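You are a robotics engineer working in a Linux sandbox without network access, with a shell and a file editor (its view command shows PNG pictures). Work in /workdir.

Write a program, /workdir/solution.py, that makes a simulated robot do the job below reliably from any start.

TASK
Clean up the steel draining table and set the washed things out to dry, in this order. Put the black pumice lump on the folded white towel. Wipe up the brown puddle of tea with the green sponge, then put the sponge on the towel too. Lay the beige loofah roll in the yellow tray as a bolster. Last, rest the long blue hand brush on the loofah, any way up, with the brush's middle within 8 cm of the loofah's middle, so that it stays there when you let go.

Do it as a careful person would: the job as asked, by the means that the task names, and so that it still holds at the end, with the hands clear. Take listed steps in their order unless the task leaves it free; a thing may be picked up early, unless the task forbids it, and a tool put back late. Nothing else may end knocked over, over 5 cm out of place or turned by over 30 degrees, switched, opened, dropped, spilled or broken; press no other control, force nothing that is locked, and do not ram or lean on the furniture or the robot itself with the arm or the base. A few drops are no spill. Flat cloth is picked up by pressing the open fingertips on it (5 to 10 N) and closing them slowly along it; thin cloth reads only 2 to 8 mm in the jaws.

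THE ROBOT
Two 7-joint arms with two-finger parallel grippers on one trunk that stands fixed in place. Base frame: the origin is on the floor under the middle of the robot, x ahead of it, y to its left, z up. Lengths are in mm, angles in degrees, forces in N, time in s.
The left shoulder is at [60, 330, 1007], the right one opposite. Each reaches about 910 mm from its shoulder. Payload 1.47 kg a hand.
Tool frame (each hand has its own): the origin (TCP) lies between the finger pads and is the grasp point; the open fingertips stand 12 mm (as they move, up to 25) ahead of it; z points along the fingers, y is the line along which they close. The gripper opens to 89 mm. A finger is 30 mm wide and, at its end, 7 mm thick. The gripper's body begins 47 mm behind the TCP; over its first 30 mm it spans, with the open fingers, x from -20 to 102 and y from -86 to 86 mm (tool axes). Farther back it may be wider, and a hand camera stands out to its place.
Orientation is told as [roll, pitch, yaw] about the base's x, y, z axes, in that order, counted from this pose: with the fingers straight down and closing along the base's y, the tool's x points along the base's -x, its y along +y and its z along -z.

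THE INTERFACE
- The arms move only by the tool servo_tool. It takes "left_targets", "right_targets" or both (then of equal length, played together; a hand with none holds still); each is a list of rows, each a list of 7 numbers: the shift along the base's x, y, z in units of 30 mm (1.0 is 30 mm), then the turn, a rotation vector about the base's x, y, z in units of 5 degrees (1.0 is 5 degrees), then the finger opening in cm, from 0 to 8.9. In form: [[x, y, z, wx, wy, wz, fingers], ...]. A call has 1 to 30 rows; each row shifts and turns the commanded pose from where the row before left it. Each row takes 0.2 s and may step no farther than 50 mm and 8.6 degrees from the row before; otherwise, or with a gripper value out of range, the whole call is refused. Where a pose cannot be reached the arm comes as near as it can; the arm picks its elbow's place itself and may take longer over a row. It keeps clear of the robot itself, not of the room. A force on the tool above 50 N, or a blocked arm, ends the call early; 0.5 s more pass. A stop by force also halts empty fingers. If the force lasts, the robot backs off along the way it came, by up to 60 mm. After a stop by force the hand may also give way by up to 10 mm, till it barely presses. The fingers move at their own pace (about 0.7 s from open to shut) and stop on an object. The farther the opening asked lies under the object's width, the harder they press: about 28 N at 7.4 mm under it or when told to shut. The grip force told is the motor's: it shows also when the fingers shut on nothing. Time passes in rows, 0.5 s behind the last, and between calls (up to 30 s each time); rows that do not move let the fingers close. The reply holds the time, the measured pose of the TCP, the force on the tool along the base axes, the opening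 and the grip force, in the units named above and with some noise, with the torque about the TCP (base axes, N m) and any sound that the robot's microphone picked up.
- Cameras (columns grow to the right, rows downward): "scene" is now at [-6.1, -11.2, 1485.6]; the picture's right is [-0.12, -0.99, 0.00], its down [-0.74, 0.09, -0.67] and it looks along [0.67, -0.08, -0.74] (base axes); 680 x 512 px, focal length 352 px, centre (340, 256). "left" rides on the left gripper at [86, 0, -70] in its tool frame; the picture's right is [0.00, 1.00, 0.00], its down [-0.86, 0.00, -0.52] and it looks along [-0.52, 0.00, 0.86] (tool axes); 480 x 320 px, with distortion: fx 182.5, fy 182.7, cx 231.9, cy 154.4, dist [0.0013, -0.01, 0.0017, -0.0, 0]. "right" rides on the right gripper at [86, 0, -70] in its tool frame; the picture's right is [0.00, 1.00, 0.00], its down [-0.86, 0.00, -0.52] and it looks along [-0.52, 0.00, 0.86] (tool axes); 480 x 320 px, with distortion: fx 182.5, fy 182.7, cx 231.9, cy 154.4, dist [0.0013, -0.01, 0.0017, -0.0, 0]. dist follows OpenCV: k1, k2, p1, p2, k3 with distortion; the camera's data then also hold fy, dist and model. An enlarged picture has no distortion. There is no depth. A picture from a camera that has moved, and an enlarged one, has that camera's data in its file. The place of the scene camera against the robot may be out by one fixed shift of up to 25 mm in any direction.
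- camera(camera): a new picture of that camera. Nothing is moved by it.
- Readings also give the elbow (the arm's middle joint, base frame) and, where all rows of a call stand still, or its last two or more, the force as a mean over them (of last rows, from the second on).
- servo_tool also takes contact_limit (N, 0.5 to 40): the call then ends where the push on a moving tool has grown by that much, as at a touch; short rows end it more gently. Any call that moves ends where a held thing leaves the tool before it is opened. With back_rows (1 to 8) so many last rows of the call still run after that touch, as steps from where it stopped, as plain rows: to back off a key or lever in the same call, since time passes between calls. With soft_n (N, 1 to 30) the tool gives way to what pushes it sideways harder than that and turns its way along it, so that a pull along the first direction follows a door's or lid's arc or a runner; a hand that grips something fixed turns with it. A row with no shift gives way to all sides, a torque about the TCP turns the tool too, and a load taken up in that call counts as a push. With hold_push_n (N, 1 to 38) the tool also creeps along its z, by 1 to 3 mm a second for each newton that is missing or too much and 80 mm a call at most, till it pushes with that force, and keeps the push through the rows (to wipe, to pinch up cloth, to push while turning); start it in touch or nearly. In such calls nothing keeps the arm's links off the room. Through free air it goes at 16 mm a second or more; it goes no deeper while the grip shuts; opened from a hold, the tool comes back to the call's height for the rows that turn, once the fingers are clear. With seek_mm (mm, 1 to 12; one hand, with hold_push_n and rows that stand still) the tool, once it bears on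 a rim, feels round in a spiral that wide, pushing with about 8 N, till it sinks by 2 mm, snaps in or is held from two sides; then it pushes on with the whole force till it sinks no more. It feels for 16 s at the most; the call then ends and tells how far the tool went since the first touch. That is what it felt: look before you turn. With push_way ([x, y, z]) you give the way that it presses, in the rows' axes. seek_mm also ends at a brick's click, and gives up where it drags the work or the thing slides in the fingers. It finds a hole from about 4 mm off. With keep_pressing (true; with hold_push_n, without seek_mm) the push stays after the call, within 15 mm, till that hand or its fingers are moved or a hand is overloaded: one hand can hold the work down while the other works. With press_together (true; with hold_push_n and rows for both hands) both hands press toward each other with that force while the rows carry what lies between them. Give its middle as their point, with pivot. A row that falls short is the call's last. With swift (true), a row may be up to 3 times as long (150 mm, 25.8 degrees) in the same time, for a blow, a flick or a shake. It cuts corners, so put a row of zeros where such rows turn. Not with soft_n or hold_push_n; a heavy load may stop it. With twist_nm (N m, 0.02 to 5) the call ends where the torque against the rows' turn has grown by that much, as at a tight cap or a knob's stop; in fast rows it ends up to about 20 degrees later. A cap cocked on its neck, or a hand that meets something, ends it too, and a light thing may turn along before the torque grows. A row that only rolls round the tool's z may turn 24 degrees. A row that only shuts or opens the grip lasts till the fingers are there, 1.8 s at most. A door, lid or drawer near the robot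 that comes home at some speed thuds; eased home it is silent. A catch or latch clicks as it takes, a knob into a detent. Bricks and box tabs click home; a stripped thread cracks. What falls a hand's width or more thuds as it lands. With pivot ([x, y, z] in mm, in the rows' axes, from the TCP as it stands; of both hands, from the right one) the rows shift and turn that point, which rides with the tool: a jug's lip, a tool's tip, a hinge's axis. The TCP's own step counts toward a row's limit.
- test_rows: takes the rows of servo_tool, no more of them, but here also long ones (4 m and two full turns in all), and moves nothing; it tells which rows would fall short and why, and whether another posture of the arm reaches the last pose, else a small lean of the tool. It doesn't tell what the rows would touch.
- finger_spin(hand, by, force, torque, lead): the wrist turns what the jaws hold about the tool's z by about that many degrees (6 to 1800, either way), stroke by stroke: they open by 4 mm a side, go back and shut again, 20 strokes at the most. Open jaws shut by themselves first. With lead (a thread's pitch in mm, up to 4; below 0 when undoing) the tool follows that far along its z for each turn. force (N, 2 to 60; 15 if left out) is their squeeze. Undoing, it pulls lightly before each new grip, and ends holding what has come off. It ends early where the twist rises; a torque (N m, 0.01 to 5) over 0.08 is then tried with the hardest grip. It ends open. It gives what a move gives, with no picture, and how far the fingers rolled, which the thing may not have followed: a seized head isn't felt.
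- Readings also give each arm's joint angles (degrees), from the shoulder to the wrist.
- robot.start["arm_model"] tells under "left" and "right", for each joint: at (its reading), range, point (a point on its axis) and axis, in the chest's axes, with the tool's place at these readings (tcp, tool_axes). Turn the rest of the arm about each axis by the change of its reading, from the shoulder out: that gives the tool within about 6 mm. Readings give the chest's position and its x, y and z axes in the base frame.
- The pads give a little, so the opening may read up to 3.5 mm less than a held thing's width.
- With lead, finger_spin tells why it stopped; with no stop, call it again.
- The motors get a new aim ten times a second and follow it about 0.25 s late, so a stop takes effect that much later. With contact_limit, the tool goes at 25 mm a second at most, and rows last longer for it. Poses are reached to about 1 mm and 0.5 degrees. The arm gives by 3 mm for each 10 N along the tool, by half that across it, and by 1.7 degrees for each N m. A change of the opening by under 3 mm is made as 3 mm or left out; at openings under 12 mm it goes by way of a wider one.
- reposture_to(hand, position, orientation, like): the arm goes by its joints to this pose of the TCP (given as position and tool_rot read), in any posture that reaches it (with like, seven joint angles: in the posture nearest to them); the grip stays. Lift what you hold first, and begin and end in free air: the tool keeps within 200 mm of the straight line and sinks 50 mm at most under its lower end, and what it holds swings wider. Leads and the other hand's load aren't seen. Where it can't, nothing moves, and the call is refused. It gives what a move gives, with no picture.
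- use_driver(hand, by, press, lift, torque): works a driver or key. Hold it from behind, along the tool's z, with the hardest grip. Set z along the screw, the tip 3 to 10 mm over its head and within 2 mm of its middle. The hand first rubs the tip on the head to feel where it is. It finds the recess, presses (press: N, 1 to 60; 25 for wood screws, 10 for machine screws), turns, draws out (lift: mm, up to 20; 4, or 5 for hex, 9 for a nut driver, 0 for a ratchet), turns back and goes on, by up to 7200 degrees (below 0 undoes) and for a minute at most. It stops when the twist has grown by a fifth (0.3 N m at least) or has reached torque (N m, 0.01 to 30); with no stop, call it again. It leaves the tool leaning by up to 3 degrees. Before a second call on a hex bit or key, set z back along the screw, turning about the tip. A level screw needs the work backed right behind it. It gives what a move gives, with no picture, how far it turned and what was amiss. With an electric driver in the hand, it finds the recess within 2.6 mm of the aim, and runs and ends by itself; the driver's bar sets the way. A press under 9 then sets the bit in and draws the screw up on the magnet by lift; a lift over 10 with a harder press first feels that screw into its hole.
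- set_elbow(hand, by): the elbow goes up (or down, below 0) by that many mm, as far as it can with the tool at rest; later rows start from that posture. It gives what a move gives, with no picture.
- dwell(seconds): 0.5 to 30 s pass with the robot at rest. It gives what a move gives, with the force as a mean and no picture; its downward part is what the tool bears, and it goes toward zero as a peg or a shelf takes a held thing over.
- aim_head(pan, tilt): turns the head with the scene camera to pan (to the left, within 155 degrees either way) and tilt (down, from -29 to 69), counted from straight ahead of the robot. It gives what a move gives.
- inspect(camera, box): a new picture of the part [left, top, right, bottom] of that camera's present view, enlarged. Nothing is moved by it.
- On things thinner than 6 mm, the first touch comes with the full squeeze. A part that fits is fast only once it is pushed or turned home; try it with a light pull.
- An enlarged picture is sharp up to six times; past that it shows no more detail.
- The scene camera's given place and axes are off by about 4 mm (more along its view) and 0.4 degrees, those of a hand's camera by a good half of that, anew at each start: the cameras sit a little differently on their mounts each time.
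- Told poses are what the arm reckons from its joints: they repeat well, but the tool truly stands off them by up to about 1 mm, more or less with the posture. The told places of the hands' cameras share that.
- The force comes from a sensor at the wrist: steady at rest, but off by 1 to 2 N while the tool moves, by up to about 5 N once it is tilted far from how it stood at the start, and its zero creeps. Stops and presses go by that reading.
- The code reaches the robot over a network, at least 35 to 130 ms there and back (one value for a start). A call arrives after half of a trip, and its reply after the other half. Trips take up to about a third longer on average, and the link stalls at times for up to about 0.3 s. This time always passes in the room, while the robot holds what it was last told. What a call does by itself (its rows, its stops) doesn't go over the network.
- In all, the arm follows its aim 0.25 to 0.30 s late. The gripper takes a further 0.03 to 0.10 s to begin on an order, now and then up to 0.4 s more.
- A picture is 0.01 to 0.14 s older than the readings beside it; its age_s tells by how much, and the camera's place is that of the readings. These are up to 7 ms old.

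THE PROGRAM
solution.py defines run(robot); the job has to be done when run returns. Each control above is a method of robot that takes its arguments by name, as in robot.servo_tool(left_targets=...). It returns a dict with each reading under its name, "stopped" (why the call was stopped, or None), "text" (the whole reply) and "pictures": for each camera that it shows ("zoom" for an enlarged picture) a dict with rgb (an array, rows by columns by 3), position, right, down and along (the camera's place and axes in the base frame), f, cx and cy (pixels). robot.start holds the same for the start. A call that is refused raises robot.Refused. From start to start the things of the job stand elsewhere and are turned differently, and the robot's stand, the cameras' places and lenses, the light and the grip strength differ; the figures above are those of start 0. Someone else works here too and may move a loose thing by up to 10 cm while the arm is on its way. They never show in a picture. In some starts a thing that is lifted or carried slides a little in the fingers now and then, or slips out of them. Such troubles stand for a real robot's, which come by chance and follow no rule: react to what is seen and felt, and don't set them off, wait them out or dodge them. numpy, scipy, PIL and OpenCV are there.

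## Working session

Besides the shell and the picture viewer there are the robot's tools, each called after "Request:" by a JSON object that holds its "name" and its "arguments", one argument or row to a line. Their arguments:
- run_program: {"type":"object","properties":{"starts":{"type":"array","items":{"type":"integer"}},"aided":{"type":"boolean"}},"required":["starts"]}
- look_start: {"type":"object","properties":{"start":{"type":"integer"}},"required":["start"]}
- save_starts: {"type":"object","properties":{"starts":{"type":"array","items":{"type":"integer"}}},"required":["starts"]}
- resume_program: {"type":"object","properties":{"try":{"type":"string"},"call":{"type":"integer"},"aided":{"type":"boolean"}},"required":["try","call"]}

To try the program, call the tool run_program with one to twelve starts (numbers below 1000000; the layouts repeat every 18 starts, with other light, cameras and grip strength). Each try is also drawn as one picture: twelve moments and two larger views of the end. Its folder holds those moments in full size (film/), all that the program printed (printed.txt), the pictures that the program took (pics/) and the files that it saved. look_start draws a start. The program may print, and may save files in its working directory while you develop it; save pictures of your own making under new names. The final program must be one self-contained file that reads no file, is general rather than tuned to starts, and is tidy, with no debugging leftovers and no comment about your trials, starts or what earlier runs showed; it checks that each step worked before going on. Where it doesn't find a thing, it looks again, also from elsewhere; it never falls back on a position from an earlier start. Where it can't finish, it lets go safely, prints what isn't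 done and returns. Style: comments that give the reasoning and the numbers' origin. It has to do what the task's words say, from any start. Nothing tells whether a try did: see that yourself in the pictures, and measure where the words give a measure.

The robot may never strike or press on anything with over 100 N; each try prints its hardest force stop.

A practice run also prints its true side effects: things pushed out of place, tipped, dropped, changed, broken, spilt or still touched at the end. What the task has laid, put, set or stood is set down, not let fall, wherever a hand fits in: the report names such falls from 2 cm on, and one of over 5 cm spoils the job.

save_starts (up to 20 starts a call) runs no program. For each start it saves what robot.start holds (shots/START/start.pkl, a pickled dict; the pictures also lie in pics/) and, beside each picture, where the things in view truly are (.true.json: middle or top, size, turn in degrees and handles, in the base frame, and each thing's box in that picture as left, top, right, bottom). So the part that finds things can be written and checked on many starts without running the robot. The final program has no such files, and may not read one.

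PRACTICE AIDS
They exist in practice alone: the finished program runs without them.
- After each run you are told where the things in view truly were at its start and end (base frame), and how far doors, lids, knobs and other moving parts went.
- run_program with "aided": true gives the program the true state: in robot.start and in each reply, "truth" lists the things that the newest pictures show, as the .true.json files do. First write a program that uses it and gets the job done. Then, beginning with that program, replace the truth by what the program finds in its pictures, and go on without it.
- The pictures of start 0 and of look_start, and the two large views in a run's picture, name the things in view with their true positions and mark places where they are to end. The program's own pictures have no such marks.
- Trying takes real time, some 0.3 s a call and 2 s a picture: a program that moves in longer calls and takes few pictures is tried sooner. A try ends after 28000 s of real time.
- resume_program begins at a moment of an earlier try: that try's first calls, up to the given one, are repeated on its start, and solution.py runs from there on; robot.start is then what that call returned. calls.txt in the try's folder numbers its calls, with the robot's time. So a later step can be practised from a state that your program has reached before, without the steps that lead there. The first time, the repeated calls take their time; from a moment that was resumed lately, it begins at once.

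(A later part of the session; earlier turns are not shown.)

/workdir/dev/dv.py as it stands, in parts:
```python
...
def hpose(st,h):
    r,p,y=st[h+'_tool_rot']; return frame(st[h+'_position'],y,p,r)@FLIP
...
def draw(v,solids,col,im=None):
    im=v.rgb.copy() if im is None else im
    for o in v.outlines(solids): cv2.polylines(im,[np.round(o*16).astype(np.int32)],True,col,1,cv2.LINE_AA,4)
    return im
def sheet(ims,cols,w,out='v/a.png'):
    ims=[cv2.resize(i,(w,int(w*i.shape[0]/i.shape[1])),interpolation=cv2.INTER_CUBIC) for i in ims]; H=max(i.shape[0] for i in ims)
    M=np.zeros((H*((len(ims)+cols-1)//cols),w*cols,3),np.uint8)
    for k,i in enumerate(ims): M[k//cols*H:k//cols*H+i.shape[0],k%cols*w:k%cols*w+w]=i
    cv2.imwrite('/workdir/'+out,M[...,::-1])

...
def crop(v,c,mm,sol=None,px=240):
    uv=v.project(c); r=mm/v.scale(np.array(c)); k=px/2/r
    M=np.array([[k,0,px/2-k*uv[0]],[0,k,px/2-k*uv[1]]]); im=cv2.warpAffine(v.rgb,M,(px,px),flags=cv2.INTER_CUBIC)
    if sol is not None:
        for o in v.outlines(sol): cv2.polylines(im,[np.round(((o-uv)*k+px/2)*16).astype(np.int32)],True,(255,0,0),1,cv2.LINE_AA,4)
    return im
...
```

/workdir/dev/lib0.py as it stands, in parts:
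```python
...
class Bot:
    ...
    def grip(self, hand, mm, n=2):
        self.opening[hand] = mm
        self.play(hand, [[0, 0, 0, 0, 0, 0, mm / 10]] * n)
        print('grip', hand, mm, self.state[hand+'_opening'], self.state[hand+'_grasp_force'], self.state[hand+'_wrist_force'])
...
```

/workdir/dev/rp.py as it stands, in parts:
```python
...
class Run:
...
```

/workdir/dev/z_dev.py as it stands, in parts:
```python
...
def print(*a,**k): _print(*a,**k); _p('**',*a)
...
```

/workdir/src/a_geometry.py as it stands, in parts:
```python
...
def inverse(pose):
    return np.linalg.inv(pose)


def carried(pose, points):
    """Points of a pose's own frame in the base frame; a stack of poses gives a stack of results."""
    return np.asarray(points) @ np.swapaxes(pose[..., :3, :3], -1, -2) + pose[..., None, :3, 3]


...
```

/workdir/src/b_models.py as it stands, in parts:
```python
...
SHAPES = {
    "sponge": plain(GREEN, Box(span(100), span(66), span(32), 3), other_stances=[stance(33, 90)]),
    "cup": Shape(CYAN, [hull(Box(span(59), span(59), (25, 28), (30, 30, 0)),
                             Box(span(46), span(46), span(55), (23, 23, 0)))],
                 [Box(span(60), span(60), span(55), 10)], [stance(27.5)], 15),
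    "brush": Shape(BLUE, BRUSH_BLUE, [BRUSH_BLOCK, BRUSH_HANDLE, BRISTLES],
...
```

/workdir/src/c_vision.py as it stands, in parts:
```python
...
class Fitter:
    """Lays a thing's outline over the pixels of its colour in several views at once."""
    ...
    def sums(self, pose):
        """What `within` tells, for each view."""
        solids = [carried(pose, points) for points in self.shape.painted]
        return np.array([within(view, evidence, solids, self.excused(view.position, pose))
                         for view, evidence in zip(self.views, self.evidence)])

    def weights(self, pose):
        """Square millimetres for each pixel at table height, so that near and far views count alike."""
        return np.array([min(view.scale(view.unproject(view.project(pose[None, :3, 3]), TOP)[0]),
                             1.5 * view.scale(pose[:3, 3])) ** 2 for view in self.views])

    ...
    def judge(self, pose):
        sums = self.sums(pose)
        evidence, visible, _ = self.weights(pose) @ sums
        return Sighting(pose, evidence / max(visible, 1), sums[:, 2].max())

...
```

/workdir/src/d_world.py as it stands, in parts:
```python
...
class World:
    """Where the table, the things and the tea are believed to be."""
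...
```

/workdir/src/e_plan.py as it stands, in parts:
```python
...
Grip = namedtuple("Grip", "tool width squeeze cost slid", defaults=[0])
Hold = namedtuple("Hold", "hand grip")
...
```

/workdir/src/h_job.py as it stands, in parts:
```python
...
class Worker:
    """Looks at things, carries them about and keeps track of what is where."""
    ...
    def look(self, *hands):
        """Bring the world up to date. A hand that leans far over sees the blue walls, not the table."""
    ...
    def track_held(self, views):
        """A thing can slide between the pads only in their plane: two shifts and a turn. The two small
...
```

```bash
cd /workdir && cat src/f_goals.py src/g_body.py && cat dev/z_dev.py
```

```text
def on_towel(world, name):
    """Places on either half of the towel, so that the pumice and the sponge each get one."""
    towel, lying = world.poses["towel"], world.stance_of(name)
    return [Goal(frame((*carried(towel, [(x, y, 0)])[0, :2], LEVEL["towel"]), yaw) @ lying, "towel",
                 ((abs(x) - 48) / 12) ** 2 + (y / 16) ** 2)
            for x in (-62, -48, -34, 34, 48, 62) for y in (-20, 0, 20) for yaw in range(0, 360, 15)]


def on_loofah(loofah):
    """The brush on its flat back, along the roll, tilted 5 degrees as it comes to rest. Its centre of mass
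    is then well within the roll's length, and its middle 68 mm from the roll's (32 along, 59.5 above).
    Its handle clears the tray, so the loofah alone bears it."""
    level = frame(loofah[:3, 3], bearing(loofah[:3, 0]))
    return [Goal(level @ frame(yaw=yaw) @ frame((-32, 0, 59.5), pitch=5, roll=180), "loofah", 0) for yaw in (0, 180)]


def in_tray(world):
    """The loofah in the tray's middle, slanted a little if that makes it easier to lay the brush on it."""
    tray, goals = world.poses["tray"], []
    tools = np.array([grip.tool for grip in grips("brush")])
    own = np.array([grip.cost for grip in grips("brush")])
    for slant in (0, -8, 8, -16, 16):
        pose = frame((*tray[:2, 3], LEVEL["tray"]), bearing(tray[:3, 0]) + slant) @ SHAPES["loofah"].stances[0]
        brush = np.array([goal.pose for goal in on_loofah(pose)])
        later = min(12, *((strain(hand, brush, tools).min(1) + own).min() for hand in HANDS))
        goals += [Goal(pose @ frame(yaw=yaw, roll=roll), "tray", (slant / 10) ** 2 + later / 2 + abs(roll) / 30)
                  for yaw in (0, 180) for roll in (0, -15, 15, -30, 30)]
    least = min(goal.cost for goal in goals)
    return [goal._replace(cost=goal.cost - least) for goal in goals]


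# ---------------------------------------------------------------------------------------------------
# The robot
# ---------------------------------------------------------------------------------------------------

class Mishap(Exception):
    """Something went wrong that a fresh look and a new plan may mend."""


class Body:
    """The arms, fingers and cameras, in terms of poses."""

    def __init__(self, robot):
        self.robot, self.state = robot, robot.start
        self.opening = dict.fromkeys(HANDS, OPEN)      # as asked for
        self.head_shift = np.zeros(3)

    def tool(self, hand):
        roll, pitch, yaw = self.state[f"{hand}_tool_rot"]
        return frame(self.state[f"{hand}_position"], yaw, pitch, roll) @ FLIP

    def twist(self, hand):
        return self.state[f"{hand}_joint angles"][6] * (1 if hand == "left" else -1)

    def width(self, hand):
        return self.state[f"{hand}_opening"]

    def gripping(self, hand):
        """The jaws are never told to shut fully, so they press only on something. The sponge gives 7 N."""
        return self.state[f"{hand}_grasp_force"] > 2.5

    def rows(self, hand, poses):
        return [[*((b - a)[:3, 3] / 30).tolist(),
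                 *(Rotation.from_matrix(b[:3, :3] @ a[:3, :3].T).as_rotvec(degrees=True) / 5).tolist(),
                 self.opening[hand] / 10] for a, b in zip(poses, poses[1:])]

    def follow(self, paths, **options):
        """Move one hand or both through lists of poses. Returns why that ended early, or None."""
        length = max(map(len, paths.values()))
        rows = {hand: self.rows(hand, poses + poses[-1:] * (length - len(poses))) for hand, poses in paths.items()}
        for first in range(0, length - 1, 30):
            self.state = self.robot.servo_tool(**{f"{hand}_targets": rows[hand][first:first + 30] for hand in rows},
                                               **options)
            if self.state["stopped"]:
                return self.state["stopped"]
        return None

    def swing(self, paths):
        """Follow long paths with the elbows up. An arm lets its elbow drift sideways as the hand leans
        over, and the drying rack hangs only 240 mm beside the right shoulder, at the elbow's height."""
        leaning = max(np.linalg.norm(coordinates(poses[-1])[3:6] - coordinates(poses[0])[3:6])
                      for poses in paths.values())
        length = max(map(len, paths.values())) - 1
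        stride = int(np.ceil(length / max(np.ceil(leaning / 30), 1)))
        for first in range(0, length, stride):
            stopped = self.follow({hand: poses[min(first, len(poses) - 1):first + stride + 1]
                                   for hand, poses in paths.items()})
            if stopped:
                return stopped
            for hand in paths:
                across = np.cross(backed(self.tool(hand), 247)[:3, 3] - SHOULDER[hand], UP)
                if abs((self.state[f"{hand}_elbow"] - SHOULDER[hand]) @ across) > 75 * np.linalg.norm(across):
                    self.state = self.robot.set_elbow(hand=hand, by=120)
                    if self.state["stopped"]:
                        return self.state["stopped"]
        return None

    def line(self, hand, goal, step=32.0):
        return sweep(ends(hand, self.tool(hand), goal, self.twist(hand)), step, min(step / 2, 6.5))

    def slide(self, hand, goal, step=32.0, **options):
        return self.follow({hand: self.line(hand, goal, step)}, **options)

    def fingers(self, hand, opening, step=OPEN):
        """Open or shut a hand. If it opens in small steps, what it lets go settles between the pads."""
        self.opening[hand] = float(opening)
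        widths = [*np.arange(self.width(hand) + step, opening, step).tolist(), *[self.opening[hand]] * 2]
        self.state = self.robot.servo_tool(**{f"{hand}_targets": [[0] * 6 + [width / 10] for width in widths]})

    def folded_over(self, hand):
        return self.state[f"{hand}_joint angles"][5] < 0

    def unfold(self, hand, goal):
        """Go to a pose in the usual posture, with the elbow up and the wrist bent down, if there is a way."""
        orientation = Rotation.from_matrix((goal @ FLIP)[:3, :3]).as_euler("xyz", degrees=True)
        with suppress(self.robot.Refused):
            self.state = self.robot.reposture_to(hand=hand, position=goal[:3, 3].tolist(),
                                                 orientation=orientation.tolist(), like=[0, -25, 0, 115, 0, 90, 0])
        return self.state["stopped"]

    def view(self, camera, box=None):
        """A picture from a hand or from the head; the head's may be of a part only, enlarged."""
        if box is None:
            picture = self.robot.camera(camera=camera)["pictures"][camera]
        else:
            picture = self.robot.inspect(camera=camera, box=box)["pictures"]["zoom"]
        in_the_way = []
        for hand in HANDS:
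            if hand == camera:
                in_the_way += skins(before_own_camera(self.width(hand)), self.tool(hand))
            else:
                in_the_way += skins(hand_boxes(self.width(hand)), self.tool(hand)) + arm_solids(
                    self.robot.start["arm_model"][hand], self.state[f"{hand}_joint angles"],
                    frame(self.state["chest position"]))
        return View(picture, in_the_way, camera == "scene", self.head_shift * (camera == "scene"))


# ======================= development wrapper (not part of the final program) =======================
import re, pickle, time, traceback, functools
_KEY={'pumice l':'pumice','folded h':'towel','sponge':'sponge','loofah':'loofah','hand bru':'brush','dosing c':'cup','laundry ':'soap'}
def _things(truths):
    T={}
    for t in truths:
        n=t['name']
        if n.startswith('pocket finds tray'):
            c=list(t.get('top',t.get('centre'))); c[2]=880; T['tray']=(c,t['yaw'],0)
        elif n=='sensor soap dispenser': T['dispenser']=(t['centre'],t['yaw']+90,0)
        elif n=='sponge' and 'corners' in t:
            C=np.array(t['corners']); e=max([C[1]-C[0],C[2]-C[1]],key=np.linalg.norm); T['sponge']=(t['centre'],bearing(e),0)
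        elif n[:8] in _KEY: T[_KEY[n[:8]]]=(t['centre'],t.get('yaw',0),t.get('tilt',0))
    return T
class _Rec:
    def __init__(self,robot):
        self._r=robot; self.start=robot.start; self.Refused=robot.Refused; self.log=[]; self.truth={}; self.t=0; self.pics=0; self.lines=[]; self.looks=[]; self.press=0
    def __getattr__(self,n):
        def f(**kw):
            r=getattr(self._r,n)(**kw)
            k=dict(r); k['pictures']={c:{a:b for a,b in p.items() if a!='rgb'} for c,p in r.get('pictures',{}).items()}
            self.log.append((n,kw,k)); self.t=r.get('time_s',self.t)
            if r.get('pictures'): self.pics+=1; self.truth.update(_things(r.get('truth',[])))
            m=re.search(r'hardest press of base, trunk or arm so far: ([0-9.]+)',r.get('text',''))
            if m and float(m.group(1))>self.press+0.5: self.press=float(m.group(1)); _p('  PRESS',self.press)
            if r.get('stopped') and 'as much as was asked' not in r['stopped']: _p('  STOP',r['stopped'][:200])
            return r
        return f
_R=[None]
def _p(*a): _R[0].lines.append(' '.join(['[%3d %5.1f]'%(len(_R[0].log),_R[0].t),*map(str,a)]))
_print=print
def print(*a,**k): _print(*a,**k); _p('**',*a)
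def _d(T): return '(%.0f,%.0f,%.0f)'%tuple(T[:3,3])
def _wrap(cls,name,before=None,after=None):
    f=getattr(cls,name)
    @functools.wraps(f)
    def g(self,*a,**k):
        if before: before(self,*a,**k)
        r=f(self,*a,**k)
        if after: after(self,r,*a,**k)
        return r
    setattr(cls,name,g)
def _upd(w,r,views,held=None):
    out=[]; T=_R[0].truth; last=getattr(w,'_last',{})
    for n in SHAPES:
        if n not in w.poses: out.append(n[:3]+'--'); continue
        P=w.poses[n]; tag=n[:3]+('' if n in w.fresh else '#' if n==held else '?')
        if n in T:
            d=P[:3,3]-T[n][0]; dy=wrap(bearing(P[:3,0])-T[n][1],SHAPES[n].period) if n not in('cup','pumice') else 0
            big=np.abs(d).max()>5 or abs(dy)>4 or n==held
            out.append(tag+('(%.0f,%.0f,%.0f|%.0f)'%(*d,dy) if big else ''))
            if n in last and np.abs(np.subtract(last[n],T[n][0])).max()>4 and n!=held: out[-1]+='->%s'%(np.round(T[n][0]).astype(int).tolist())
        else:
            mv=n not in last or np.abs(last[n]-P[:3,3]).max()>6
            out.append(tag+(_d(P)+'%.0f'%bearing(P[:3,0]) if mv else ''))
    w._last={n:(np.array(T[n][0]) if n in T else w.poses[n][:3,3].copy()) for n in w.poses}
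    _p('  see',len(views),' '.join(out))
_wrap(World,'update',after=_upd)
def _h(h,P):
    T=P@h.grip.tool; return '%s[x%.0f w%.0f lean%.0f st%.0f tw%.0f b%.0f]'%(h.hand[0].upper(),h.grip.tool[0,3],h.grip.width,np.degrees(np.arccos(-T[2,2])),*reach_of(h.hand,T))
_wrap(Planner,'route',after=lambda s,r,*a,**k:_p('route',s.name,'%.1f'%r.cost,*([] if r.hold is None else [_h(r.hold,s.world.poses[s.name])]+([r.goal.bearer,_h(r.hold,r.goal.pose),_d(r.goal.pose)] if r.goal else ['meet'+_d(r.meeting)+'%.0f'%bearing(r.meeting[:3,0]),_h(r.hold,r.meeting),_h(r.taker,r.meeting)]))))
_wrap(Body,'fingers',after=lambda s,r,h,o,step=0:_p('  fingers',h,'%.0f -> %.1f, %.1f N'%(o,s.width(h),s.state[h+'_grasp_force']),_d(s.tool(h))))
_wrap(Worker,'touch_down',after=lambda s,r,tool:_p('  touch gap %.1f'%(s.body.tool(s.hold.hand)[2,3]-tool[2,3])))
_wrap(World,'tea',after=lambda s,r,v:_p('  tea',[(len(p),*local(s.table,p.mean(0))[:2].round().astype(int).tolist()) for p in r[0]]))
def _lookb(s,*hands):
    _R[0].looks.append(dict(pic=_R[0].pics,call=len(_R[0].log),state={k:v for k,v in s.body.state.items() if k not in('pictures','truth')},shift=s.body.head_shift.copy(),table=s.world.table,poses=dict(s.world.poses),held=s.held,hold=s.hold and (s.hold.hand,tuple(s.hold.grip))))
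def _looka(s,r,*hands): _R[0].looks[-1].update(n=len(r),after=dict(s.world.poses),truth=dict(_R[0].truth))
_wrap(Worker,'look',_lookb,_looka)
def _gauge(s,r,above):
    T=_R[0].truth.get('loofah'); P=s.world.poses.get('loofah')
    if T and P is not None: _p('  gauge along %.1f lateral %.1f yaw %.1f'%(*local(frame(T[0],T[1]),P[:3,3])[:2],wrap(bearing(P[:3,0])-T[1],180)))
_wrap(Worker,'gauge_loofah',after=_gauge)
_wrap(Body,'unfold',after=lambda s,r,h,g:_p('  UNFOLD',h,s.state[h+'_joint angles']))
def _tb(s,views): s._g=s.hold.grip.tool
def _ta(s,r,views):
    d=apart(s._g,s.hold.grip.tool)
    if d[0]>0.1 or d[1]>0.1: _p('  slid %.1f mm %.1f deg'%d)
_wrap(Worker,'track_held',_tb,_ta)
_run=run
def run(robot):
    _R[0]=rec=_Rec(robot); t=time.process_time()
    try: _run(rec)
    except Exception: print(traceback.format_exc())
    finally:
        print('cpu %.0f s, sim %.0f s, %d calls'%(time.process_time()-t,rec.t,len(rec.log)))
        if 'replay' not in vars(robot):
            open('trace.txt','w').write('\n'.join(rec.lines)+'\n')
            st=dict(robot.start); st['pictures']={}
            pickle.dump(dict(start=st,log=rec.log,looks=rec.looks),open('rec.pkl','wb'))
```

```bash
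cd /workdir && sed -n 1,260p src/h_job.py
```

```text
# ---------------------------------------------------------------------------------------------------
# The job
# ---------------------------------------------------------------------------------------------------

class Failure(Exception):
    """The job cannot be finished."""


def looking(position, heading, tilt=0.0):
    """A tool pose with the camera on the side of the heading and the fingers tilted that way."""
    return frame(position, heading + 180, tilt) @ FLIP


def resting_pose(hand, table_yaw):
    """Beside the table's front corner, where the arm hides nothing from the head."""
    side = 1 if hand == "left" else -1
    return frame(SHOULDER[hand], table_yaw) @ looking((280, side * 120, 90), side * 20)


class Worker:
    """Looks at things, carries them about and keeps track of what is where."""

    def __init__(self, robot):
        self.body = Body(robot)
        self.world = self.overview = None
        self.held = self.hold = None     # the name of the thing in hand, and how it is held
        self.laid = {}                   # where and on what each thing was set down, unless it fell
        self.refused = []                # hands and poses that did not work

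    # ----- Looking -----

    def survey(self):
        """Find the table and what is on it, and correct the head's camera by those of the hands."""
        body = self.body
        pan, tilt = body.state["head pan, tilt"]
        body.swing({hand: body.line(hand, resting_pose(hand, 0)) for hand in HANDS})
        for turn in (0, -35, 35, -70, 70):
            if turn:
                body.state = body.robot.aim_head(pan=pan + turn, tilt=tilt)
            self.overview = body.view("scene")
            table, score = find_table(self.overview)
            if score > 0.9:      # four plain edges score 1.2 or more, four hidden ones 0.7
                break
        else:
            raise Failure("the table was not found")
        if abs(bearing(table[:3, 0])) > 10:
            body.swing({hand: body.line(hand, resting_pose(hand, bearing(table[:3, 0]))) for hand in HANDS})
            self.overview = body.view("scene")
            table, _ = find_table(self.overview)

        self.world = World(table)
        head = self.view("scene")
        self.world.update([head])
        self.travel({"left": self.viewpoint("left", 170), "right": self.viewpoint("right", -190)})
        views = [self.view(hand) for hand in HANDS]
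        pairs = []
        for view, name in product(views, ("sponge", "cup", "tray", "loofah", "brush")):
            if name in self.world.poses:
                seen = Fitter(name, [view], self.world.poses).refine(self.world.poses[name], step=16)
                if seen.fit > 0.6 and seen.seen > 0.7:
                    pairs.append((self.world.poses[name][:3, 3], seen.pose[:3, 3]))
        if len(pairs) >= 3:
            middle = head.project(table[None, :3, 3])
            body.head_shift = camera_shift(head.position, pairs)
            head.position += body.head_shift
            self.world = World(frame(head.unproject(middle, TOP)[0], bearing(table[:3, 0])))
        for view in (head, *views):
            view.set_table(self.world.table)
        self.world.update([head, *views])

    def viewpoint(self, hand, y, x=-50):
        """A pose from which a hand's camera sees a third of the table, 300 mm from the shelf's front."""
        return into_reach(hand, self.world.table @ looking((x, y, 240), 0, 15), 320, 620)

    def view(self, camera, around=None):
        """The head's picture is enlarged to the table and what stands on it, or to some points."""
        box = None
        if camera == "scene":
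            if around is None:
                around = carried(self.world.table, np.r_[ROOM[0].skin * (1.1, 1.15, 0), [(200, 0, 190)]])
            pixels = self.overview.project(around)
            box = np.clip([pixels.min(0), pixels.max(0)], 0, self.overview.size).astype(int).ravel().tolist()
        view = self.body.view(camera, box)
        view.set_table(self.world.table)
        return view

    def look(self, *hands):
        """Bring the world up to date. A hand that leans far over sees the blue walls, not the table."""
        views = [self.view("scene")] + [self.view(hand) for hand in hands if lean(self.body.tool(hand)) < 60]
        if self.held:
            self.track_held(views)
            for view in views:
                view.hide(covering(self.held, self.world.poses[self.held]))
        self.world.update(views, self.held)
        return views

    def track_held(self, views):
        """A thing can slide between the pads only in their plane: two shifts and a turn. The two small
        things need no watching, since they are set down by touch with room to spare all round."""
        tool, grip = self.body.tool(self.hold.hand), self.hold.grip
        pose = tool @ inverse(grip.tool)
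        if self.held in ("loofah", "brush"):
            # At the TCP: x runs along the thing, y from pad to pad and z out of the hand.
            across = np.cross(grip.tool[:3, 2], (1, 0, 0))
            roll = bearing(across[1:])
            pads = pose @ frame(grip.tool[:3, 3], roll=roll)

            def slid(x, z, pitch):
                return pads @ frame((x, 0, z), pitch=pitch) @ inverse(pads) @ pose

            fitter = Fitter(self.held, views, {})
            turned = max((slid(0, z, pitch) for z, pitch in product((0, 10), range(-36, 37, 6))), key=fitter.score)
            seen = max((fitter.refine(start, ("x", "z", "pitch"), price=12, roll=roll) for start in (pose, turned)),
                       key=lambda sighting: fitter.score(sighting.pose))
            if seen.fit > max(0.5, fitter.judge(pose).fit + 0.1) and seen.seen > 0.5:
                # This far above the table the head's camera may be 8 mm out, and twice that along a thing
                # that points away from it: less is no slide. Nor does a thing slide up into the hand.
                slide = inverse(pads) @ seen.pose @ inverse(pose) @ pads
                x, z, pitch = slide[0, 3], slide[2, 3], bearing(slide[0, ::2])
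                x, z = x * (abs(x) > (12 if len(views) > 1 else 22)), max(z * (abs(z) > 13), -grip.slid)
                pose, grip = slid(x, z, pitch * (abs(pitch) > 3)), grip._replace(slid=grip.slid + z)
        self.world.assume(self.held, pose)
        self.hold = Hold(self.hold.hand, grip._replace(tool=inverse(pose) @ tool))

    def look_round(self):
        """Look from one place after another, for as long as the caller goes on. What is in hand stays
        over the table meanwhile, and the other hand out of its way."""
        movers = [self.hold.hand] if self.held else HANDS
        self.rest(*([other(self.hold.hand)] if self.held else HANDS))
        yield self.look()
        for hand, y, x in (("left", 60, -80), ("right", -200, -50), ("left", 270, -50), ("right", -20, 20)):
            if hand in movers:
                self.rest(other(hand))
                self.travel({hand: self.viewpoint(hand, y, x)})
                yield self.look(hand)

    def find(self, *names):
        """Make sure of where some things are. One that stays hidden is taken to be where it last was."""
        missing = set(names) - set(self.world.poses if self.held else self.world.fresh)
        for _ in self.look_round() if missing else ():
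            missing -= self.world.fresh
            if not missing:
                break
        for name in names:
            if name not in self.world.poses:
                raise Failure(f"the {name} cannot be found")

    def gauge_loofah(self, above):
        """The brush stays on the roll only within 5 mm of its ridge, and hides it from straight above.
        So the carrying hand looks from both sides, which also cancels the pull of the roll's shadow. That
        is good to 3 mm; the hand that laid the roll knew its place to 1.5 mm, if it has not moved since."""
        world, hand, views = self.world, self.hold.hand, []
        for side in (1, -1):
            self.travel({hand: into_reach(hand, shifted(above, side * 110 * above[:3, 1] + 20 * UP))})
            views += self.look(hand)[-1:]
        if not {"loofah", "tray"} <= set(world.poses):
            raise Mishap("the loofah in the tray was lost from sight")
        seen = Fitter("loofah", views, {"tray": world.poses["tray"]}).refine(world.poses["loofah"], step=4)
        pose = seen.pose if seen.fit > 0.5 and seen.seen > 0.5 else world.poses["loofah"]
        laid = self.laid["loofah"].pose
        aside = np.cross(UP, pose[:3, 0])
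        gap = (laid - pose)[:3, 3] @ aside
        if abs(gap) < 6 and abs(wrap(bearing(laid[:3, 0]) - bearing(pose[:3, 0]), 180)) < 4:
            pose = shifted(pose, 0.7 * gap * aside)
        world.poses["loofah"] = pose
        world.exact.add("loofah")
        return pose

    # ----- Moving -----

    def planner(self, name):
        return Planner(self.world, name, self.refused)

    def refuse(self, hand, tool, problem):
        self.refused.append((hand, tool))
        raise Mishap(problem)

    def check(self, stopped=None):
        """After any move: whether the thing is still in hand, and whether the move came to its end."""
        if self.held and not self.body.gripping(self.hold.hand):
            name, (hand, grip) = self.held, self.hold
            self.held = self.hold = None
            self.world.lose(name)
            self.body.fingers(hand, min(grip.width + 10, OPEN))
            self.draw_back(hand)
            raise Mishap(f"the {name} slipped out of the {hand} hand")
        if stopped:
            raise Mishap(stopped)

    def travel(self, goals):
        """Take hands to poses in free air, round whatever is in the way."""
        body, paths = self.body, {}
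        for hand, goal in goals.items():
            load = np.zeros((0, 4))
            solids = [(body.tool(other(hand)), box) for box in hand_boxes(body.width(other(hand)))]
            if self.held and hand == self.hold.hand:
                load = placed(inverse(self.hold.grip.tool), thing_balls(self.held))
            elif self.held:
                pose = body.tool(self.hold.hand) @ inverse(self.hold.grip.tool)
                solids += [(pose, box) for box in SHAPES[self.held].solid]
            paths[hand] = self.planner(self.held).path(hand, body.tool(hand), goal, body.twist(hand),
                                                       max(body.opening[hand], body.width(hand)), load, solids)
            if paths[hand] is None:
                self.refuse(hand, goal, f"the {hand} hand has no clear path")
        self.check(body.swing(paths))

    def approach(self, hand, goal, purpose):
        """Take one hand exactly to a pose in free air; purpose is the pose that it is to go on to."""
        body = self.body
        if body.folded_over(hand):       # that costs 150 mm of reach
            clear = shifted(self.viewpoint(hand, SHOULDER[hand][1] / 3, -200), 60 * UP)
            self.travel({hand: clear})
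            self.check(body.unfold(hand, clear))
        try:
            self.travel({hand: goal})
        except Mishap:
            self.refused.append((hand, purpose))
            raise
        if 2 < apart(body.tool(hand), goal)[0] < 25:     # a load may have kept the hand from it
            self.check(body.slide(hand, goal))
        if not nearly(body.tool(hand), goal, 8, 4):
            self.refuse(hand, purpose, f"the {hand} arm fell short")

    def rest(self, *hands):
        goals = {hand: resting_pose(hand, bearing(self.world.table[:3, 0])) for hand in hands}
        goals = {hand: goal for hand, goal in goals.items() if apart(self.body.tool(hand), goal)[0] > 40}
        if goals:
            self.travel(goals)

    def draw_back(self, hand):
        self.body.slide(hand, into_reach(hand, backed(self.body.tool(hand), STAND_OFF), 260, 645), step=15)

    def close_on(self, hold, tool):
        """Bring open fingers round a thing, feeling for anything in their way, and shut them."""
        body, (hand, grip) = self.body, hold
        stopped = body.slide(hand, backed(tool, 55)) or body.slide(hand, tool, step=6, contact_limit=6)
        if apart(body.tool(hand), tool)[0] > 6:
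            problem = stopped or f"the {hand} arm fell short"
        else:
            opening, before = body.opening[hand], body.tool(hand)
            body.fingers(hand, grip.squeeze)
            # Pads that bear on a slope, or on the wrong part, push the hand away or stay too far apart.
            if body.gripping(hand) and body.width(hand) < grip.width + 8 and nearly(body.tool(hand), before, 6, 4):
                return
            problem = f"the {hand} hand got no proper hold"
            body.fingers(hand, opening)
        self.draw_back(hand)
        self.refuse(hand, tool, problem)

    def take(self, name, hold):
        """Pick a thing up, unless it turns out to have moved: that calls for a new plan."""
        body, (hand, grip), planned = self.body, hold, self.world.poses[name]
        self.rest(other(hand))
        body.opening[hand] = OPEN
        self.approach(hand, into_reach(hand, backed(planned @ grip.tool, STAND_OFF + 10)), planned @ grip.tool)
        self.look(hand)
        if name not in self.world.fresh:
            self.refuse(hand, planned @ grip.tool, f"the {name} is not to be seen where it was")
```

```bash
cd /workdir && sed -n 260,505p src/h_job.py; cat dev/rp.py dev/t21.py
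```

```text
            self.refuse(hand, planned @ grip.tool, f"the {name} is not to be seen where it was")
        pose = self.world.poses[name]
        cost, opening = self.planner(name).taking(hold)
        if cost == NEVER or not nearly(pose, planned, 20, 25):
            return
        body.fingers(hand, opening)
        self.laid.pop(name, None)
        self.close_on(hold, pose @ grip.tool)
        self.held, self.hold = name, hold
        self.check(body.slide(hand, into_reach(hand, shifted(body.tool(hand), 50 * UP), 260, 645), step=12))

    def hand_over(self, meeting, taker):
        """Pass the thing to the other hand, unless it turns out to have slid too far for the grip chosen."""
        body, giver = self.body, self.hold.hand
        self.rest(taker.hand)
        self.approach(giver, meeting @ self.hold.grip.tool, meeting @ self.hold.grip.tool)
        body.opening[taker.hand] = min(taker.grip.width + 33, OPEN)
        self.approach(taker.hand, backed(meeting @ taker.grip.tool, STAND_OFF), meeting @ taker.grip.tool)
        self.look()
        pose = self.world.poses[self.held]
        if sharing(self.hold.grip, taker.grip) == NEVER or not nearly(pose, meeting, 30, 20):
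            return
        self.close_on(taker, pose @ taker.grip.tool)
        body.fingers(giver, min(self.hold.grip.width + 33, OPEN))
        self.hold = taker
        self.draw_back(giver)
        self.check()
        self.rest(giver)

    def touch_down(self, tool):
        """Lower what is in hand until something bears it. The wrist's reading wavers by up to 2 N in motion.
        A thing that has slid down in the fingers touches early; the tray's rim would be 36 mm early."""
        body, hand = self.body, self.hold.hand
        stopped = body.slide(hand, shifted(tool, 14 * UP), step=5, contact_limit=4) \
            or body.slide(hand, shifted(tool, -16 * UP), step=2, contact_limit=2.5)
        self.check()
        if not stopped or body.tool(hand)[2, 3] - tool[2, 3] > 25:
            self.check(body.slide(hand, into_reach(hand, shifted(tool, HOVER * UP))))
            self.refuse(hand, tool, f"the {self.held} met {'something' if stopped else 'nothing'} on its way down")

    def let_go(self):
        hand, grip = self.hold
        self.body.fingers(hand, release_opening(grip), step=5)
        self.held = self.hold = None
        self.draw_back(hand)

    def put(self, goal):
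        """Set the thing down at a goal, unless what it is to lie on turns out to have moved far."""
        body, world, name, hand = self.body, self.world, self.held, self.hold.hand
        bearer = world.poses.get(goal.bearer, world.table)
        tool = goal.pose @ self.hold.grip.tool
        self.rest(other(hand))
        gauged = self.gauge_loofah(shifted(tool, HOVER * UP)) if goal.bearer == "loofah" else None
        self.approach(hand, into_reach(hand, shifted(tool, HOVER * UP)), tool)
        self.look(hand)
        now = world.poses.get(goal.bearer, world.table)
        if gauged is not None:
            if not nearly(now, gauged, 9, 6):
                return
            now = gauged
        goal = goal._replace(pose=now @ inverse(bearer) @ goal.pose)
        if not nearly(now, bearer, 20, 15) or self.planner(name).leaving(self.hold, goal) == NEVER:
            return
        tool = goal.pose @ self.hold.grip.tool
        self.check(body.slide(hand, shifted(tool, 42 * UP)))
        self.touch_down(tool)
        self.laid[name] = goal._replace(pose=shifted(goal.pose, (body.tool(hand) - tool)[:3, 3] * (1, 1, 0)))
        world.assume(name, self.laid[name].pose)
        self.let_go()
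        self.look(hand)
        self.find(name)

    def follow(self, name, route):
        """Take the next step of a route."""
        if route.cost == NEVER:
            self.refused.clear()
            raise Mishap(f"no way was found to move the {name}")
        if not self.held:
            self.take(name, route.hold)
        elif route.meeting is not None:
            self.hand_over(route.meeting, route.taker)
        else:
            self.put(route.goal)

    def advance(self, name, goals, via=None):
        self.follow(name, self.planner(name).route(goals, self.hold, via))

    def set_aside(self):
        """Free the hand by laying what it holds on a clear part of the table."""
        planner = self.planner(self.held)
        self.follow(self.held, planner.one_leg(planner.staging(), self.hold))


Step = namedtuple("Step", "words thing done work")


class Job(Worker):
    """The steps in their order, each with the test of whether it is done."""

    def __init__(self, robot):
        super().__init__(robot)
        self.wipes = 0
        self.steps = [
            Step("put the pumice on the towel", "pumice", lambda: self.lies_on("pumice", "towel"), self.pumice_to_towel),
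            Step("wipe up the tea", "sponge", self.dry, self.wipe),
            Step("put the sponge on the towel", "sponge", lambda: self.lies_on("sponge", "towel"), self.sponge_to_towel),
            Step("lay the loofah in the tray", "loofah", lambda: self.lies_on("loofah", "tray"), self.loofah_to_tray),
            Step("rest the brush on the loofah", "brush", self.brush_rests, self.brush_to_loofah)]

    def lies_on(self, name, bearer, margin=20):
        """It was set down there, and its middle is still well within the bearer's outline."""
        return name in self.laid and self.laid[name].bearer == bearer and name in self.world.poses \
            and self.world.over(bearer, self.world.poses[name][:3, 3], margin)

    def dry(self):
        return self.wipes > 0 and not len(self.world.wet)

    def brush_rests(self):
        """On the roll, its middle is 60 mm higher than the roll's; anywhere else, 10 mm at most."""
        if not self.lies_on("brush", "loofah", -10):
            return False
        offset = self.world.poses["brush"][:3, 3] - self.world.poses["loofah"][:3, 3]
        return offset[2] > 45 and np.linalg.norm(offset) < 78

    def pumice_to_towel(self):
        self.find("pumice", "towel")
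        self.advance("pumice", on_towel(self.world, "pumice"))

    def sponge_to_towel(self, via=None):
        self.find("sponge", "towel")
        self.advance("sponge", on_towel(self.world, "sponge"), via)

    def loofah_to_tray(self):
        self.find("loofah", "tray")
        self.advance("loofah", in_tray(self.world))

    def brush_to_loofah(self):
        self.find("brush", "loofah", "tray")
        self.advance("brush", on_loofah(self.world.poses["loofah"]))

    def find_tea(self):
        """The puddle is the plainest patch; it covers some 4000 square mm, a stain a tenth of that at most."""
        for views in self.look_round():
            for view in views:
                patches, _ = self.world.tea(view)
                if patches and len(patches[0]) > 100:
                    self.world.wet = patches[0]
                    return
        raise Failure("the tea cannot be found")

    def wipe(self):
        """Fetch the sponge, or wipe with it once over all that is wet and look at the result."""
        body, world = self.body, self.world
        if not self.held:
            self.find("sponge")
            return self.sponge_to_towel([frame(world.wet.mean(0), yaw) @ world.stance_of("sponge")
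                                         for yaw in range(0, 360, 30)])
        if self.wipes == 6:
            raise Failure("the tea does not come off")
        hand, grip = self.hold
        self.rest(other(hand))
        self.look(hand)
        for lane in self.planner("sponge").strokes(self.hold, world.wet):
            tools = [pose @ grip.tool for pose in lane]
            self.approach(hand, shifted(tools[0], 35 * UP), tools[0])
            self.touch_down(tools[0])
            # 6 N flattens the sponge on the steel and still leaves the fingertips off it.
            self.check(body.follow({hand: tools + tools[-2::-1]}, hold_push_n=6, push_way=[0, 0, -1]))
            self.check(body.slide(hand, shifted(body.tool(hand), 40 * UP), step=15))
        self.wipes += 1
        aside = 200 * np.sign(SHOULDER[hand][1]) * world.table[:3, 1] + 90 * UP
        self.travel({hand: into_reach(hand, shifted(body.tool(hand), aside))})
        self.look()
        world.recheck_tea(self.view("scene", world.wet.mean(0) + 110 * DIRECTIONS * (1, 1, 0)))

    def undone(self):
        return [step for step in self.steps if not step.done()]

    def next_move(self):
        """Do the next part of the first step that is not done. Returns whether the job is finished."""
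        if not self.wipes and not len(self.world.wet):
            self.find_tea()
        elif not self.undone():
            self.rest(*HANDS)
            self.look()
            self.find("pumice", "sponge", "brush")
            self.rest(*HANDS)
            return not self.undone()
        elif self.held in (None, self.undone()[0].thing):
            self.undone()[0].work()
        else:
            self.set_aside()
        return False

    def free_hand(self):
        if self.held:
            self.set_aside()
        return not self.held

    def wind_up(self):
        """Leave the table safe: nothing in hand, and the hands clear of it. Where no clear place can be
        reached, the thing is lowered on to whatever is under it; it is never dropped."""
        setbacks = Failure, Mishap, self.body.robot.Refused
        with suppress(*setbacks):
            self.persist(self.free_hand, 6)
        with suppress(*setbacks):
            if self.held:
                tool = self.body.tool(self.hold.hand)
                if self.body.slide(self.hold.hand, shifted(tool, (TOP - tool[2, 3]) * UP), step=5, contact_limit=3):
                    self.let_go()
            if not self.held:
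                self.rest(*HANDS)

    def persist(self, move, tries):
        """Make moves until one reports the end, with a fresh look after every mishap."""
        mishaps = []
        for _ in range(tries):
            try:
                if move():
                    return True
            except (Mishap, self.body.robot.Refused) as mishap:
                mishaps.append(str(mishap))
                if mishaps.count(str(mishap)) > 10:
                    raise Failure(f"again and again {mishap}") from None
                print(f"Trying again: {mishap}.")
                self.look(*[hand for hand in HANDS if self.world.on_table(self.body.tool(hand)[:3, 3], -50)])
        return False


def run(robot):
    job = Job(robot)
    try:
        job.survey()
        if job.persist(job.next_move, 60):       # the job takes some 14 moves when nothing goes wrong
            print("All done.")
            return
        print("Giving up after too many tries.")
    except (Failure, Mishap, robot.Refused) as failure:
        print(f"Giving up: {failure}.")
    if job.world:
        job.wind_up()
    print(f"Not done: {'; '.join(step.words for step in job.undone()) or 'the last check'}.")
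# replay helpers: rebuild the views of a recorded look
exec(open('/workdir/dev/dv.py').read())
import pickle, os
from PIL import Image
class Run:
    def __init__(s,name):
        s.dir='/workdir/runs/'+name; s.R=pickle.load(open(s.dir+'/rec.pkl','rb')); s.looks=s.R['looks']; s.log=s.R['log']
        files=sorted(f for f in os.listdir(s.dir+'/pics') if f.endswith('.png') and not f.startswith('000_'))
        files.sort(key=lambda f:int(f.split('_')[0]))
        s.pics={}; k=0; st=s.R['start']
        for i,(n,kw,r) in enumerate(s.log,1):
            if 'left_position' in r: st=r
            if n in('camera','inspect'):
                (c,p),=r['pictures'].items(); s.pics[i]=(files[k],kw['camera'],p,st,r.get('truth')); k+=1
    def view(s,call,shift=(0,0,0),table=None):
        f,cam,p,st,_=s.pics[call]; p=dict(p); p['rgb']=np.array(Image.open(s.dir+'/pics/'+f).convert('RGB'))
        v=mkview(cam,p,st,shift); v.cam=cam; v.st=st
        if table is not None: v.set_table(table)
        return v
    def look(s,call):
        L=next(l for l in s.looks if l['call']<call<=l['call']+l.get('n',1))
        return L,[s.view(c,L['shift'],L['table']) for c in range(L['call']+1,L['call']+1+L['n'])]
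# replay track_held on recorded looks, from the grip as it was before each look
exec(open('/workdir/dev/rp.py').read())
exec(open('/workdir/src/g_body.py').read()); exec(open('/workdir/src/h_job.py').read())
for n in sys.argv[1:]:
    r=Run(n); base=None; r.looks=[l for l in r.looks if l['call']<146]
    for L in r.looks:
        if L['held'] not in('brush','loofah') or 'after' not in L: base=None; continue
        _,V=r.look(L['call']+1)
        class B: tool=staticmethod(lambda h:hpose(L['state'],h))
        w=Worker.__new__(Worker); w.body=B; w.world=World(L['table']); w.held=L['held']
        if base is None or base.hand!=L['hold'][0]: base=Hold(L['hold'][0],Grip(*L['hold'][1]))
        w.hold=base; w.track_held(V); P=w.world.poses[w.held]; T=L['truth'].get(w.held)
        e=P[:3,3]-T[0]; dt=np.degrees(np.arccos(np.clip(P[2,2],-1,1)))-T[2] if w.held=='brush' else 0; sl=apart(base.grip.tool,w.hold.grip.tool)
        if max(sl)>0.1 or np.abs(e).max()>8 or abs(dt)>3: print(n,L['call']+1,len(V),w.held,'slid %.1f %.1f'%sl,e.round(0),'tilt err %.0f'%dt)
        base=w.hold
```

```bash
cd /workdir && ls runs | tail -20; cat dev/dv.py dev/t22.py dev/t24.py; python3 dev/t21.py $(ls runs | grep -E '^(041|042)') 2>&1 | tail -60
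```

```text
040_start10
040_start14
040_start2
041_start36
041_start41
041_start49
041_start64
042_start55
042_start57
042_start58
042_start60
042_start61
042_start62
042_start63
042_start65
042_start66
042_start69
042_start70
042_start71
043_start57
import sys; sys.path.insert(0,'/workdir'); sys.path.insert(0,'/workdir/dev')
import glob
exec(''.join(open(f).read() for f in sorted(glob.glob('/workdir/src/[a-f]_*.py'))))
import data
def hpose(st,h):
    r,p,y=st[h+'_tool_rot']; return frame(st[h+'_position'],y,p,r)@FLIP
def robot_solids(st,own=None):
    out=[]
    for h in HANDS:
        T=hpose(st,h); boxes=hand_boxes(st[h+'_opening'])
        out+=skins(before_own_camera(st[h+'_opening']) if h==own else boxes,T)
        if h==own: continue
        out+=arm_solids(MODEL[0][h],st[h+'_joint angles'],frame(st['chest position']))
    return out
def mkview(name,pic,st,shift=(0,0,0)):
    return View(pic,robot_solids(st,name if name in HANDS else None),name not in HANDS,shift if name not in HANDS else (0,0,0))
def true_table(T):
    c=T['sponge'][0]; yaw=-45 if c[1]<-250 else 0
    return frame((c[0],c[1],860),yaw)@frame((190,90,0))
def draw(v,solids,col,im=None):
    im=v.rgb.copy() if im is None else im
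    for o in v.outlines(solids): cv2.polylines(im,[np.round(o*16).astype(np.int32)],True,col,1,cv2.LINE_AA,4)
    return im
def sheet(ims,cols,w,out='v/a.png'):
    ims=[cv2.resize(i,(w,int(w*i.shape[0]/i.shape[1])),interpolation=cv2.INTER_CUBIC) for i in ims]; H=max(i.shape[0] for i in ims)
    M=np.zeros((H*((len(ims)+cols-1)//cols),w*cols,3),np.uint8)
    for k,i in enumerate(ims): M[k//cols*H:k//cols*H+i.shape[0],k%cols*w:k%cols*w+w]=i
    cv2.imwrite('/workdir/'+out,M[...,::-1])

MODEL=[data.runs()[0]['start']['arm_model']]

def true_shift(v,T):
    pairs=[]
    for n in ('sponge','cup','tray','loofah'):
        if n in T:
            r=Fitter(n,[v],{}).refine(frame(T[n][0],T[n][1]),step=16); pairs.append((r.pose[:3,3],np.array(T[n][0])))
    return camera_shift(v.position,pairs)
def crop(v,c,mm,sol=None,px=240):
    uv=v.project(c); r=mm/v.scale(np.array(c)); k=px/2/r
    M=np.array([[k,0,px/2-k*uv[0]],[0,k,px/2-k*uv[1]]]); im=cv2.warpAffine(v.rgb,M,(px,px),flags=cv2.INTER_CUBIC)
    if sol is not None:
        for o in v.outlines(sol): cv2.polylines(im,[np.round(((o-uv)*k+px/2)*16).astype(np.int32)],True,(255,0,0),1,cv2.LINE_AA,4)
    return im
np.set_printoptions(suppress=True,linewidth=200)
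exec(open('/workdir/dev/rp.py').read())
ims=[]
for n,c in [a.split(':') for a in sys.argv[1:]]:
    r=Run(n); L,V=r.look(int(c)); hand=L['hold'][0]; P=hpose(L['state'],hand)@inverse(L['hold'][1][0]); T=L['truth'][L['held']]
    P=shifted(P,np.array(T[0])-P[:3,3])
    F=Fitter(L['held'],V,{})
    for v in V:
        im=v.rgb.copy(); im[~v.clear]//=2; ims.append(draw(v,[carried(P,p) for p in SHAPES[L['held']].painted],(255,0,0),im))
    print(n,c,F.weights(P).round(2))
    for dx in range(-20,21,5): print('  ',dx,(F.sums(P@frame((dx,0,0)))[:,0]*F.weights(P)).round())
sheet(ims,2,640)
# overlay: believed (red) and true (green) outline of a thing in the views of some looks. args: name run:call ...
exec(open('/workdir/dev/rp.py').read())
ims=[]; name=sys.argv[1]
for n,c in [a.split(':') for a in sys.argv[2:]]:
    r=Run(n); L,V=r.look(int(c)); P=L['after'].get(name,L['poses'].get(name)); T=L['truth'][name]
    Q=frame(T[0],T[1]); 
    if L['held']:
        for v in V: v.hide(covering(L['held'],L['after'][L['held']]))
    F=Fitter(name,V,L['poses']); print(n,c,'belief',F.judge(P)[1:],F.sums(P)[:,2].round(2),'true',T,F.judge(Q)[1:])
    for v,e in zip(V,F.evidence):
        im=v.rgb.copy(); im[~v.clear]//=2; im[e>0]=(im[e>0]*0.7+np.array([0,0,76])).astype(np.uint8)
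        if name!='brush': draw(v,[carried(Q,p) for p in SHAPES[name].painted],(0,255,0),im)
        draw(v,[carried(P,p) for p in SHAPES[name].painted],(255,0,0),im)
        v.rgb=im; ims.append(crop(v,T[0],170,px=320))
sheet(ims,4,320)
041_start36 134 2 brush slid 0.0 8.5 [ 1. -0. -4.] tilt err 2
041_start36 137 2 brush slid 0.0 6.5 [ 1. -0. -0.] tilt err 2
041_start41 133 2 brush slid 0.0 6.0 [ 2. -1. -0.] tilt err 4
041_start41 136 2 brush slid 0.0 0.0 [ 2. -2. -2.] tilt err 4
041_start41 139 2 brush slid 0.0 0.0 [ 2. -1. -1.] tilt err 4
041_start64 122 2 brush slid 0.0 5.7 [-2. -1.  5.] tilt err -1
041_start64 125 2 brush slid 0.0 3.3 [-1. -1.  7.] tilt err -1
042_start58 113 2 brush slid 14.0 0.0 [13. -1. -1.] tilt err -0
042_start58 116 2 brush slid 13.0 0.0 [-1. -0. -0.] tilt err 0
042_start60 106 1 brush slid 0.0 3.3 [ 0. -3.  0.] tilt err 0
042_start60 119 2 brush slid 0.0 0.0 [ 0.  2. -4.] tilt err 4
042_start61 120 2 brush slid 0.0 11.2 [-0.  0. -9.] tilt err -1
042_start61 123 2 brush slid 0.0 0.0 [-1.  0. -9.] tilt err -1
042_start61 126 2 brush slid 0.0 0.0 [-1.  0. -8.] tilt err -1
042_start62 100 1 brush slid 0.0 3.2 [1. 0. 0.] tilt err -0
042_start63 112 2 brush slid 0.0 6.0 [ 0. -1. -2.] tilt err 4
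042_start63 115 2 brush slid 0.0 0.0 [ 0. -0. -2.] tilt err 4
042_start63 118 2 brush slid 0.0 0.0 [ 0. -1. -2.] tilt err 4
042_start66 98 1 brush slid 0.0 4.4 [ 0. -2. -0.] tilt err 0
042_start66 111 2 brush slid 0.0 17.2 [ -3.   1. -19.] tilt err -7
042_start66 114 2 brush slid 0.0 0.0 [ -4.   1. -16.] tilt err -7
042_start66 117 2 brush slid 0.0 0.0 [ -3.   1. -16.] tilt err -7
042_start66 120 2 brush slid 0.0 0.0 [  0.   0. -12.] tilt err 16
042_start66 123 2 brush slid 0.0 16.4 [-2. -0.  2.] tilt err -0
042_start66 126 2 brush slid 0.0 12.0 [ 0.  1. -2.] tilt err 10
```

```bash
cd /workdir && cat > dev/t27.py <<'EOF'
# held overlay: pose by the grip before the look (red), after replayed track_held (green); evidence tinted
exec(open('/workdir/dev/rp.py').read())
exec(open('/workdir/src/g_body.py').read()); exec(open('/workdir/src/h_job.py').read())
ims=[]
for n,c in [a.split(':') for a in sys.argv[1:]]:
    r=Run(n); L,V=r.look(int(c)); hand=L['hold'][0]; 
    first=next(l for l in r.looks if l['held']==L['held'] and l['hold'][0]==hand and all(m['held']==L['held'] and m['hold'][0]==hand for m in r.looks if l['call']<=m['call']<=L['call']))
    base=Hold(hand,Grip(*first['hold'][1])); P=hpose(L['state'],hand)@inverse(base.grip.tool)
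    class B: tool=staticmethod(lambda h:hpose(L['state'],h))
    w=Worker.__new__(Worker); w.body=B; w.world=World(L['table']); w.held=L['held']; w.hold=base; w.track_held(V); Q=w.world.poses[w.held]
    F=Fitter(L['held'],V,{}); T=L['truth'][L['held']]
    print(n,c,'before',F.judge(P)[1:],'after',F.judge(Q)[1:],'w',F.weights(P).round(2),'err',(P[:3,3]-T[0]).round(1),'tilt',np.degrees(np.arccos(P[2,2])).round(1),T[2]); print(F.sums(P).round(2).tolist(),F.sums(Q).round(2).tolist())
    for v,e in zip(V,F.evidence):
        im=v.rgb.copy(); im[~v.clear]//=2; im[e>0]=(im[e>0]*0.7+np.array([76,0,76])).astype(np.uint8)
        draw(v,[carried(P,p) for p in SHAPES[L['held']].painted],(255,0,0),im); draw(v,[carried(Q,p) for p in SHAPES[L['held']].painted],(0,255,0),im)
        v.rgb=im; ims.append(crop(v,P[:3,3],200,px=400) if v.from_head else cv2.resize(im,(600,400))[:,100:500])
sheet(ims,4,400)
EOF
python3 dev/t27.py 042_start61:120 042_start66:111 041_start36:134 041_start41:133 042_start63:112 042_start58:113
```

```text
042_start61 120 before (np.float64(0.5986403131903574), np.float64(0.6339181711998164)) after (np.float64(0.7178540888226349), np.float64(0.6032358179893522)) w [3.73 0.74] err [ 0.5  1.  -3.3] tilt 175.0 175
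[[35.28, 368.0, 0.23], [4018.79, 5165.5, 0.63]] [[5.12, 277.0, 0.22], [3866.68, 4196.0, 0.6]]
042_start66 111 before (np.float64(0.5251243306190316), np.float64(0.6347030658680812)) after (np.float64(0.6193858589673246), np.float64(0.6489912484854164)) w [4.32 0.69] err [-0.5  0.4 -3. ] tilt 174.9 175
[[49.33, 250.5, 0.47], [2181.07, 3175.5, 0.63]] [[-35.72, 215.0, 0.54], [2147.66, 2253.5, 0.65]]
041_start36 134 before (np.float64(0.7501644218595489), np.float64(0.6059758279989923)) after (np.float64(0.8322089663450245), np.float64(0.5928854020374218)) w [4.66 0.74] err [ 1.8 -0.4  0.4] tilt 174.9 175
[[161.37, 267.0, 0.54], [3911.97, 4890.0, 0.61]] [[124.72, 233.0, 0.56], [3900.38, 4215.5, 0.59]]
041_start41 133 before (np.float64(0.7979723606374698), np.float64(0.6246892678730571)) after (np.float64(0.9135994574828229), np.float64(0.6189067193073041)) w [4.83 0.74] err [ 2.4 -1.   2.7] tilt 175.3 175
[[124.05, 216.5, 0.32], [4346.68, 5050.5, 0.62]] [[147.79, 192.0, 0.31], [4300.92, 4524.5, 0.62]]
042_start63 112 before (np.float64(0.7487931143102663), np.float64(0.6346832000276883)) after (np.float64(0.8835652113226201), np.float64(0.6258187327482891)) w [4.99 0.74] err [ 0.5 -0.6  0.7] tilt 175.0 175
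[[100.68, 231.5, 0.31], [4326.17, 5126.0, 0.63]] [[138.38, 193.0, 0.3], [4258.92, 4592.5, 0.63]]
042_start58 113 before (np.float64(0.6922413283203934), np.float64(0.7301357767692226)) after (np.float64(0.8290487573055998), np.float64(0.6764401570919143)) w [4.02 0.81] err [-1.   0.3 -0.1] tilt 174.7 175
[[790.4, 1161.0, 0.7], [562.78, 718.0, 0.73]] [[933.16, 1060.5, 0.66], [517.93, 968.0, 0.68]]
```

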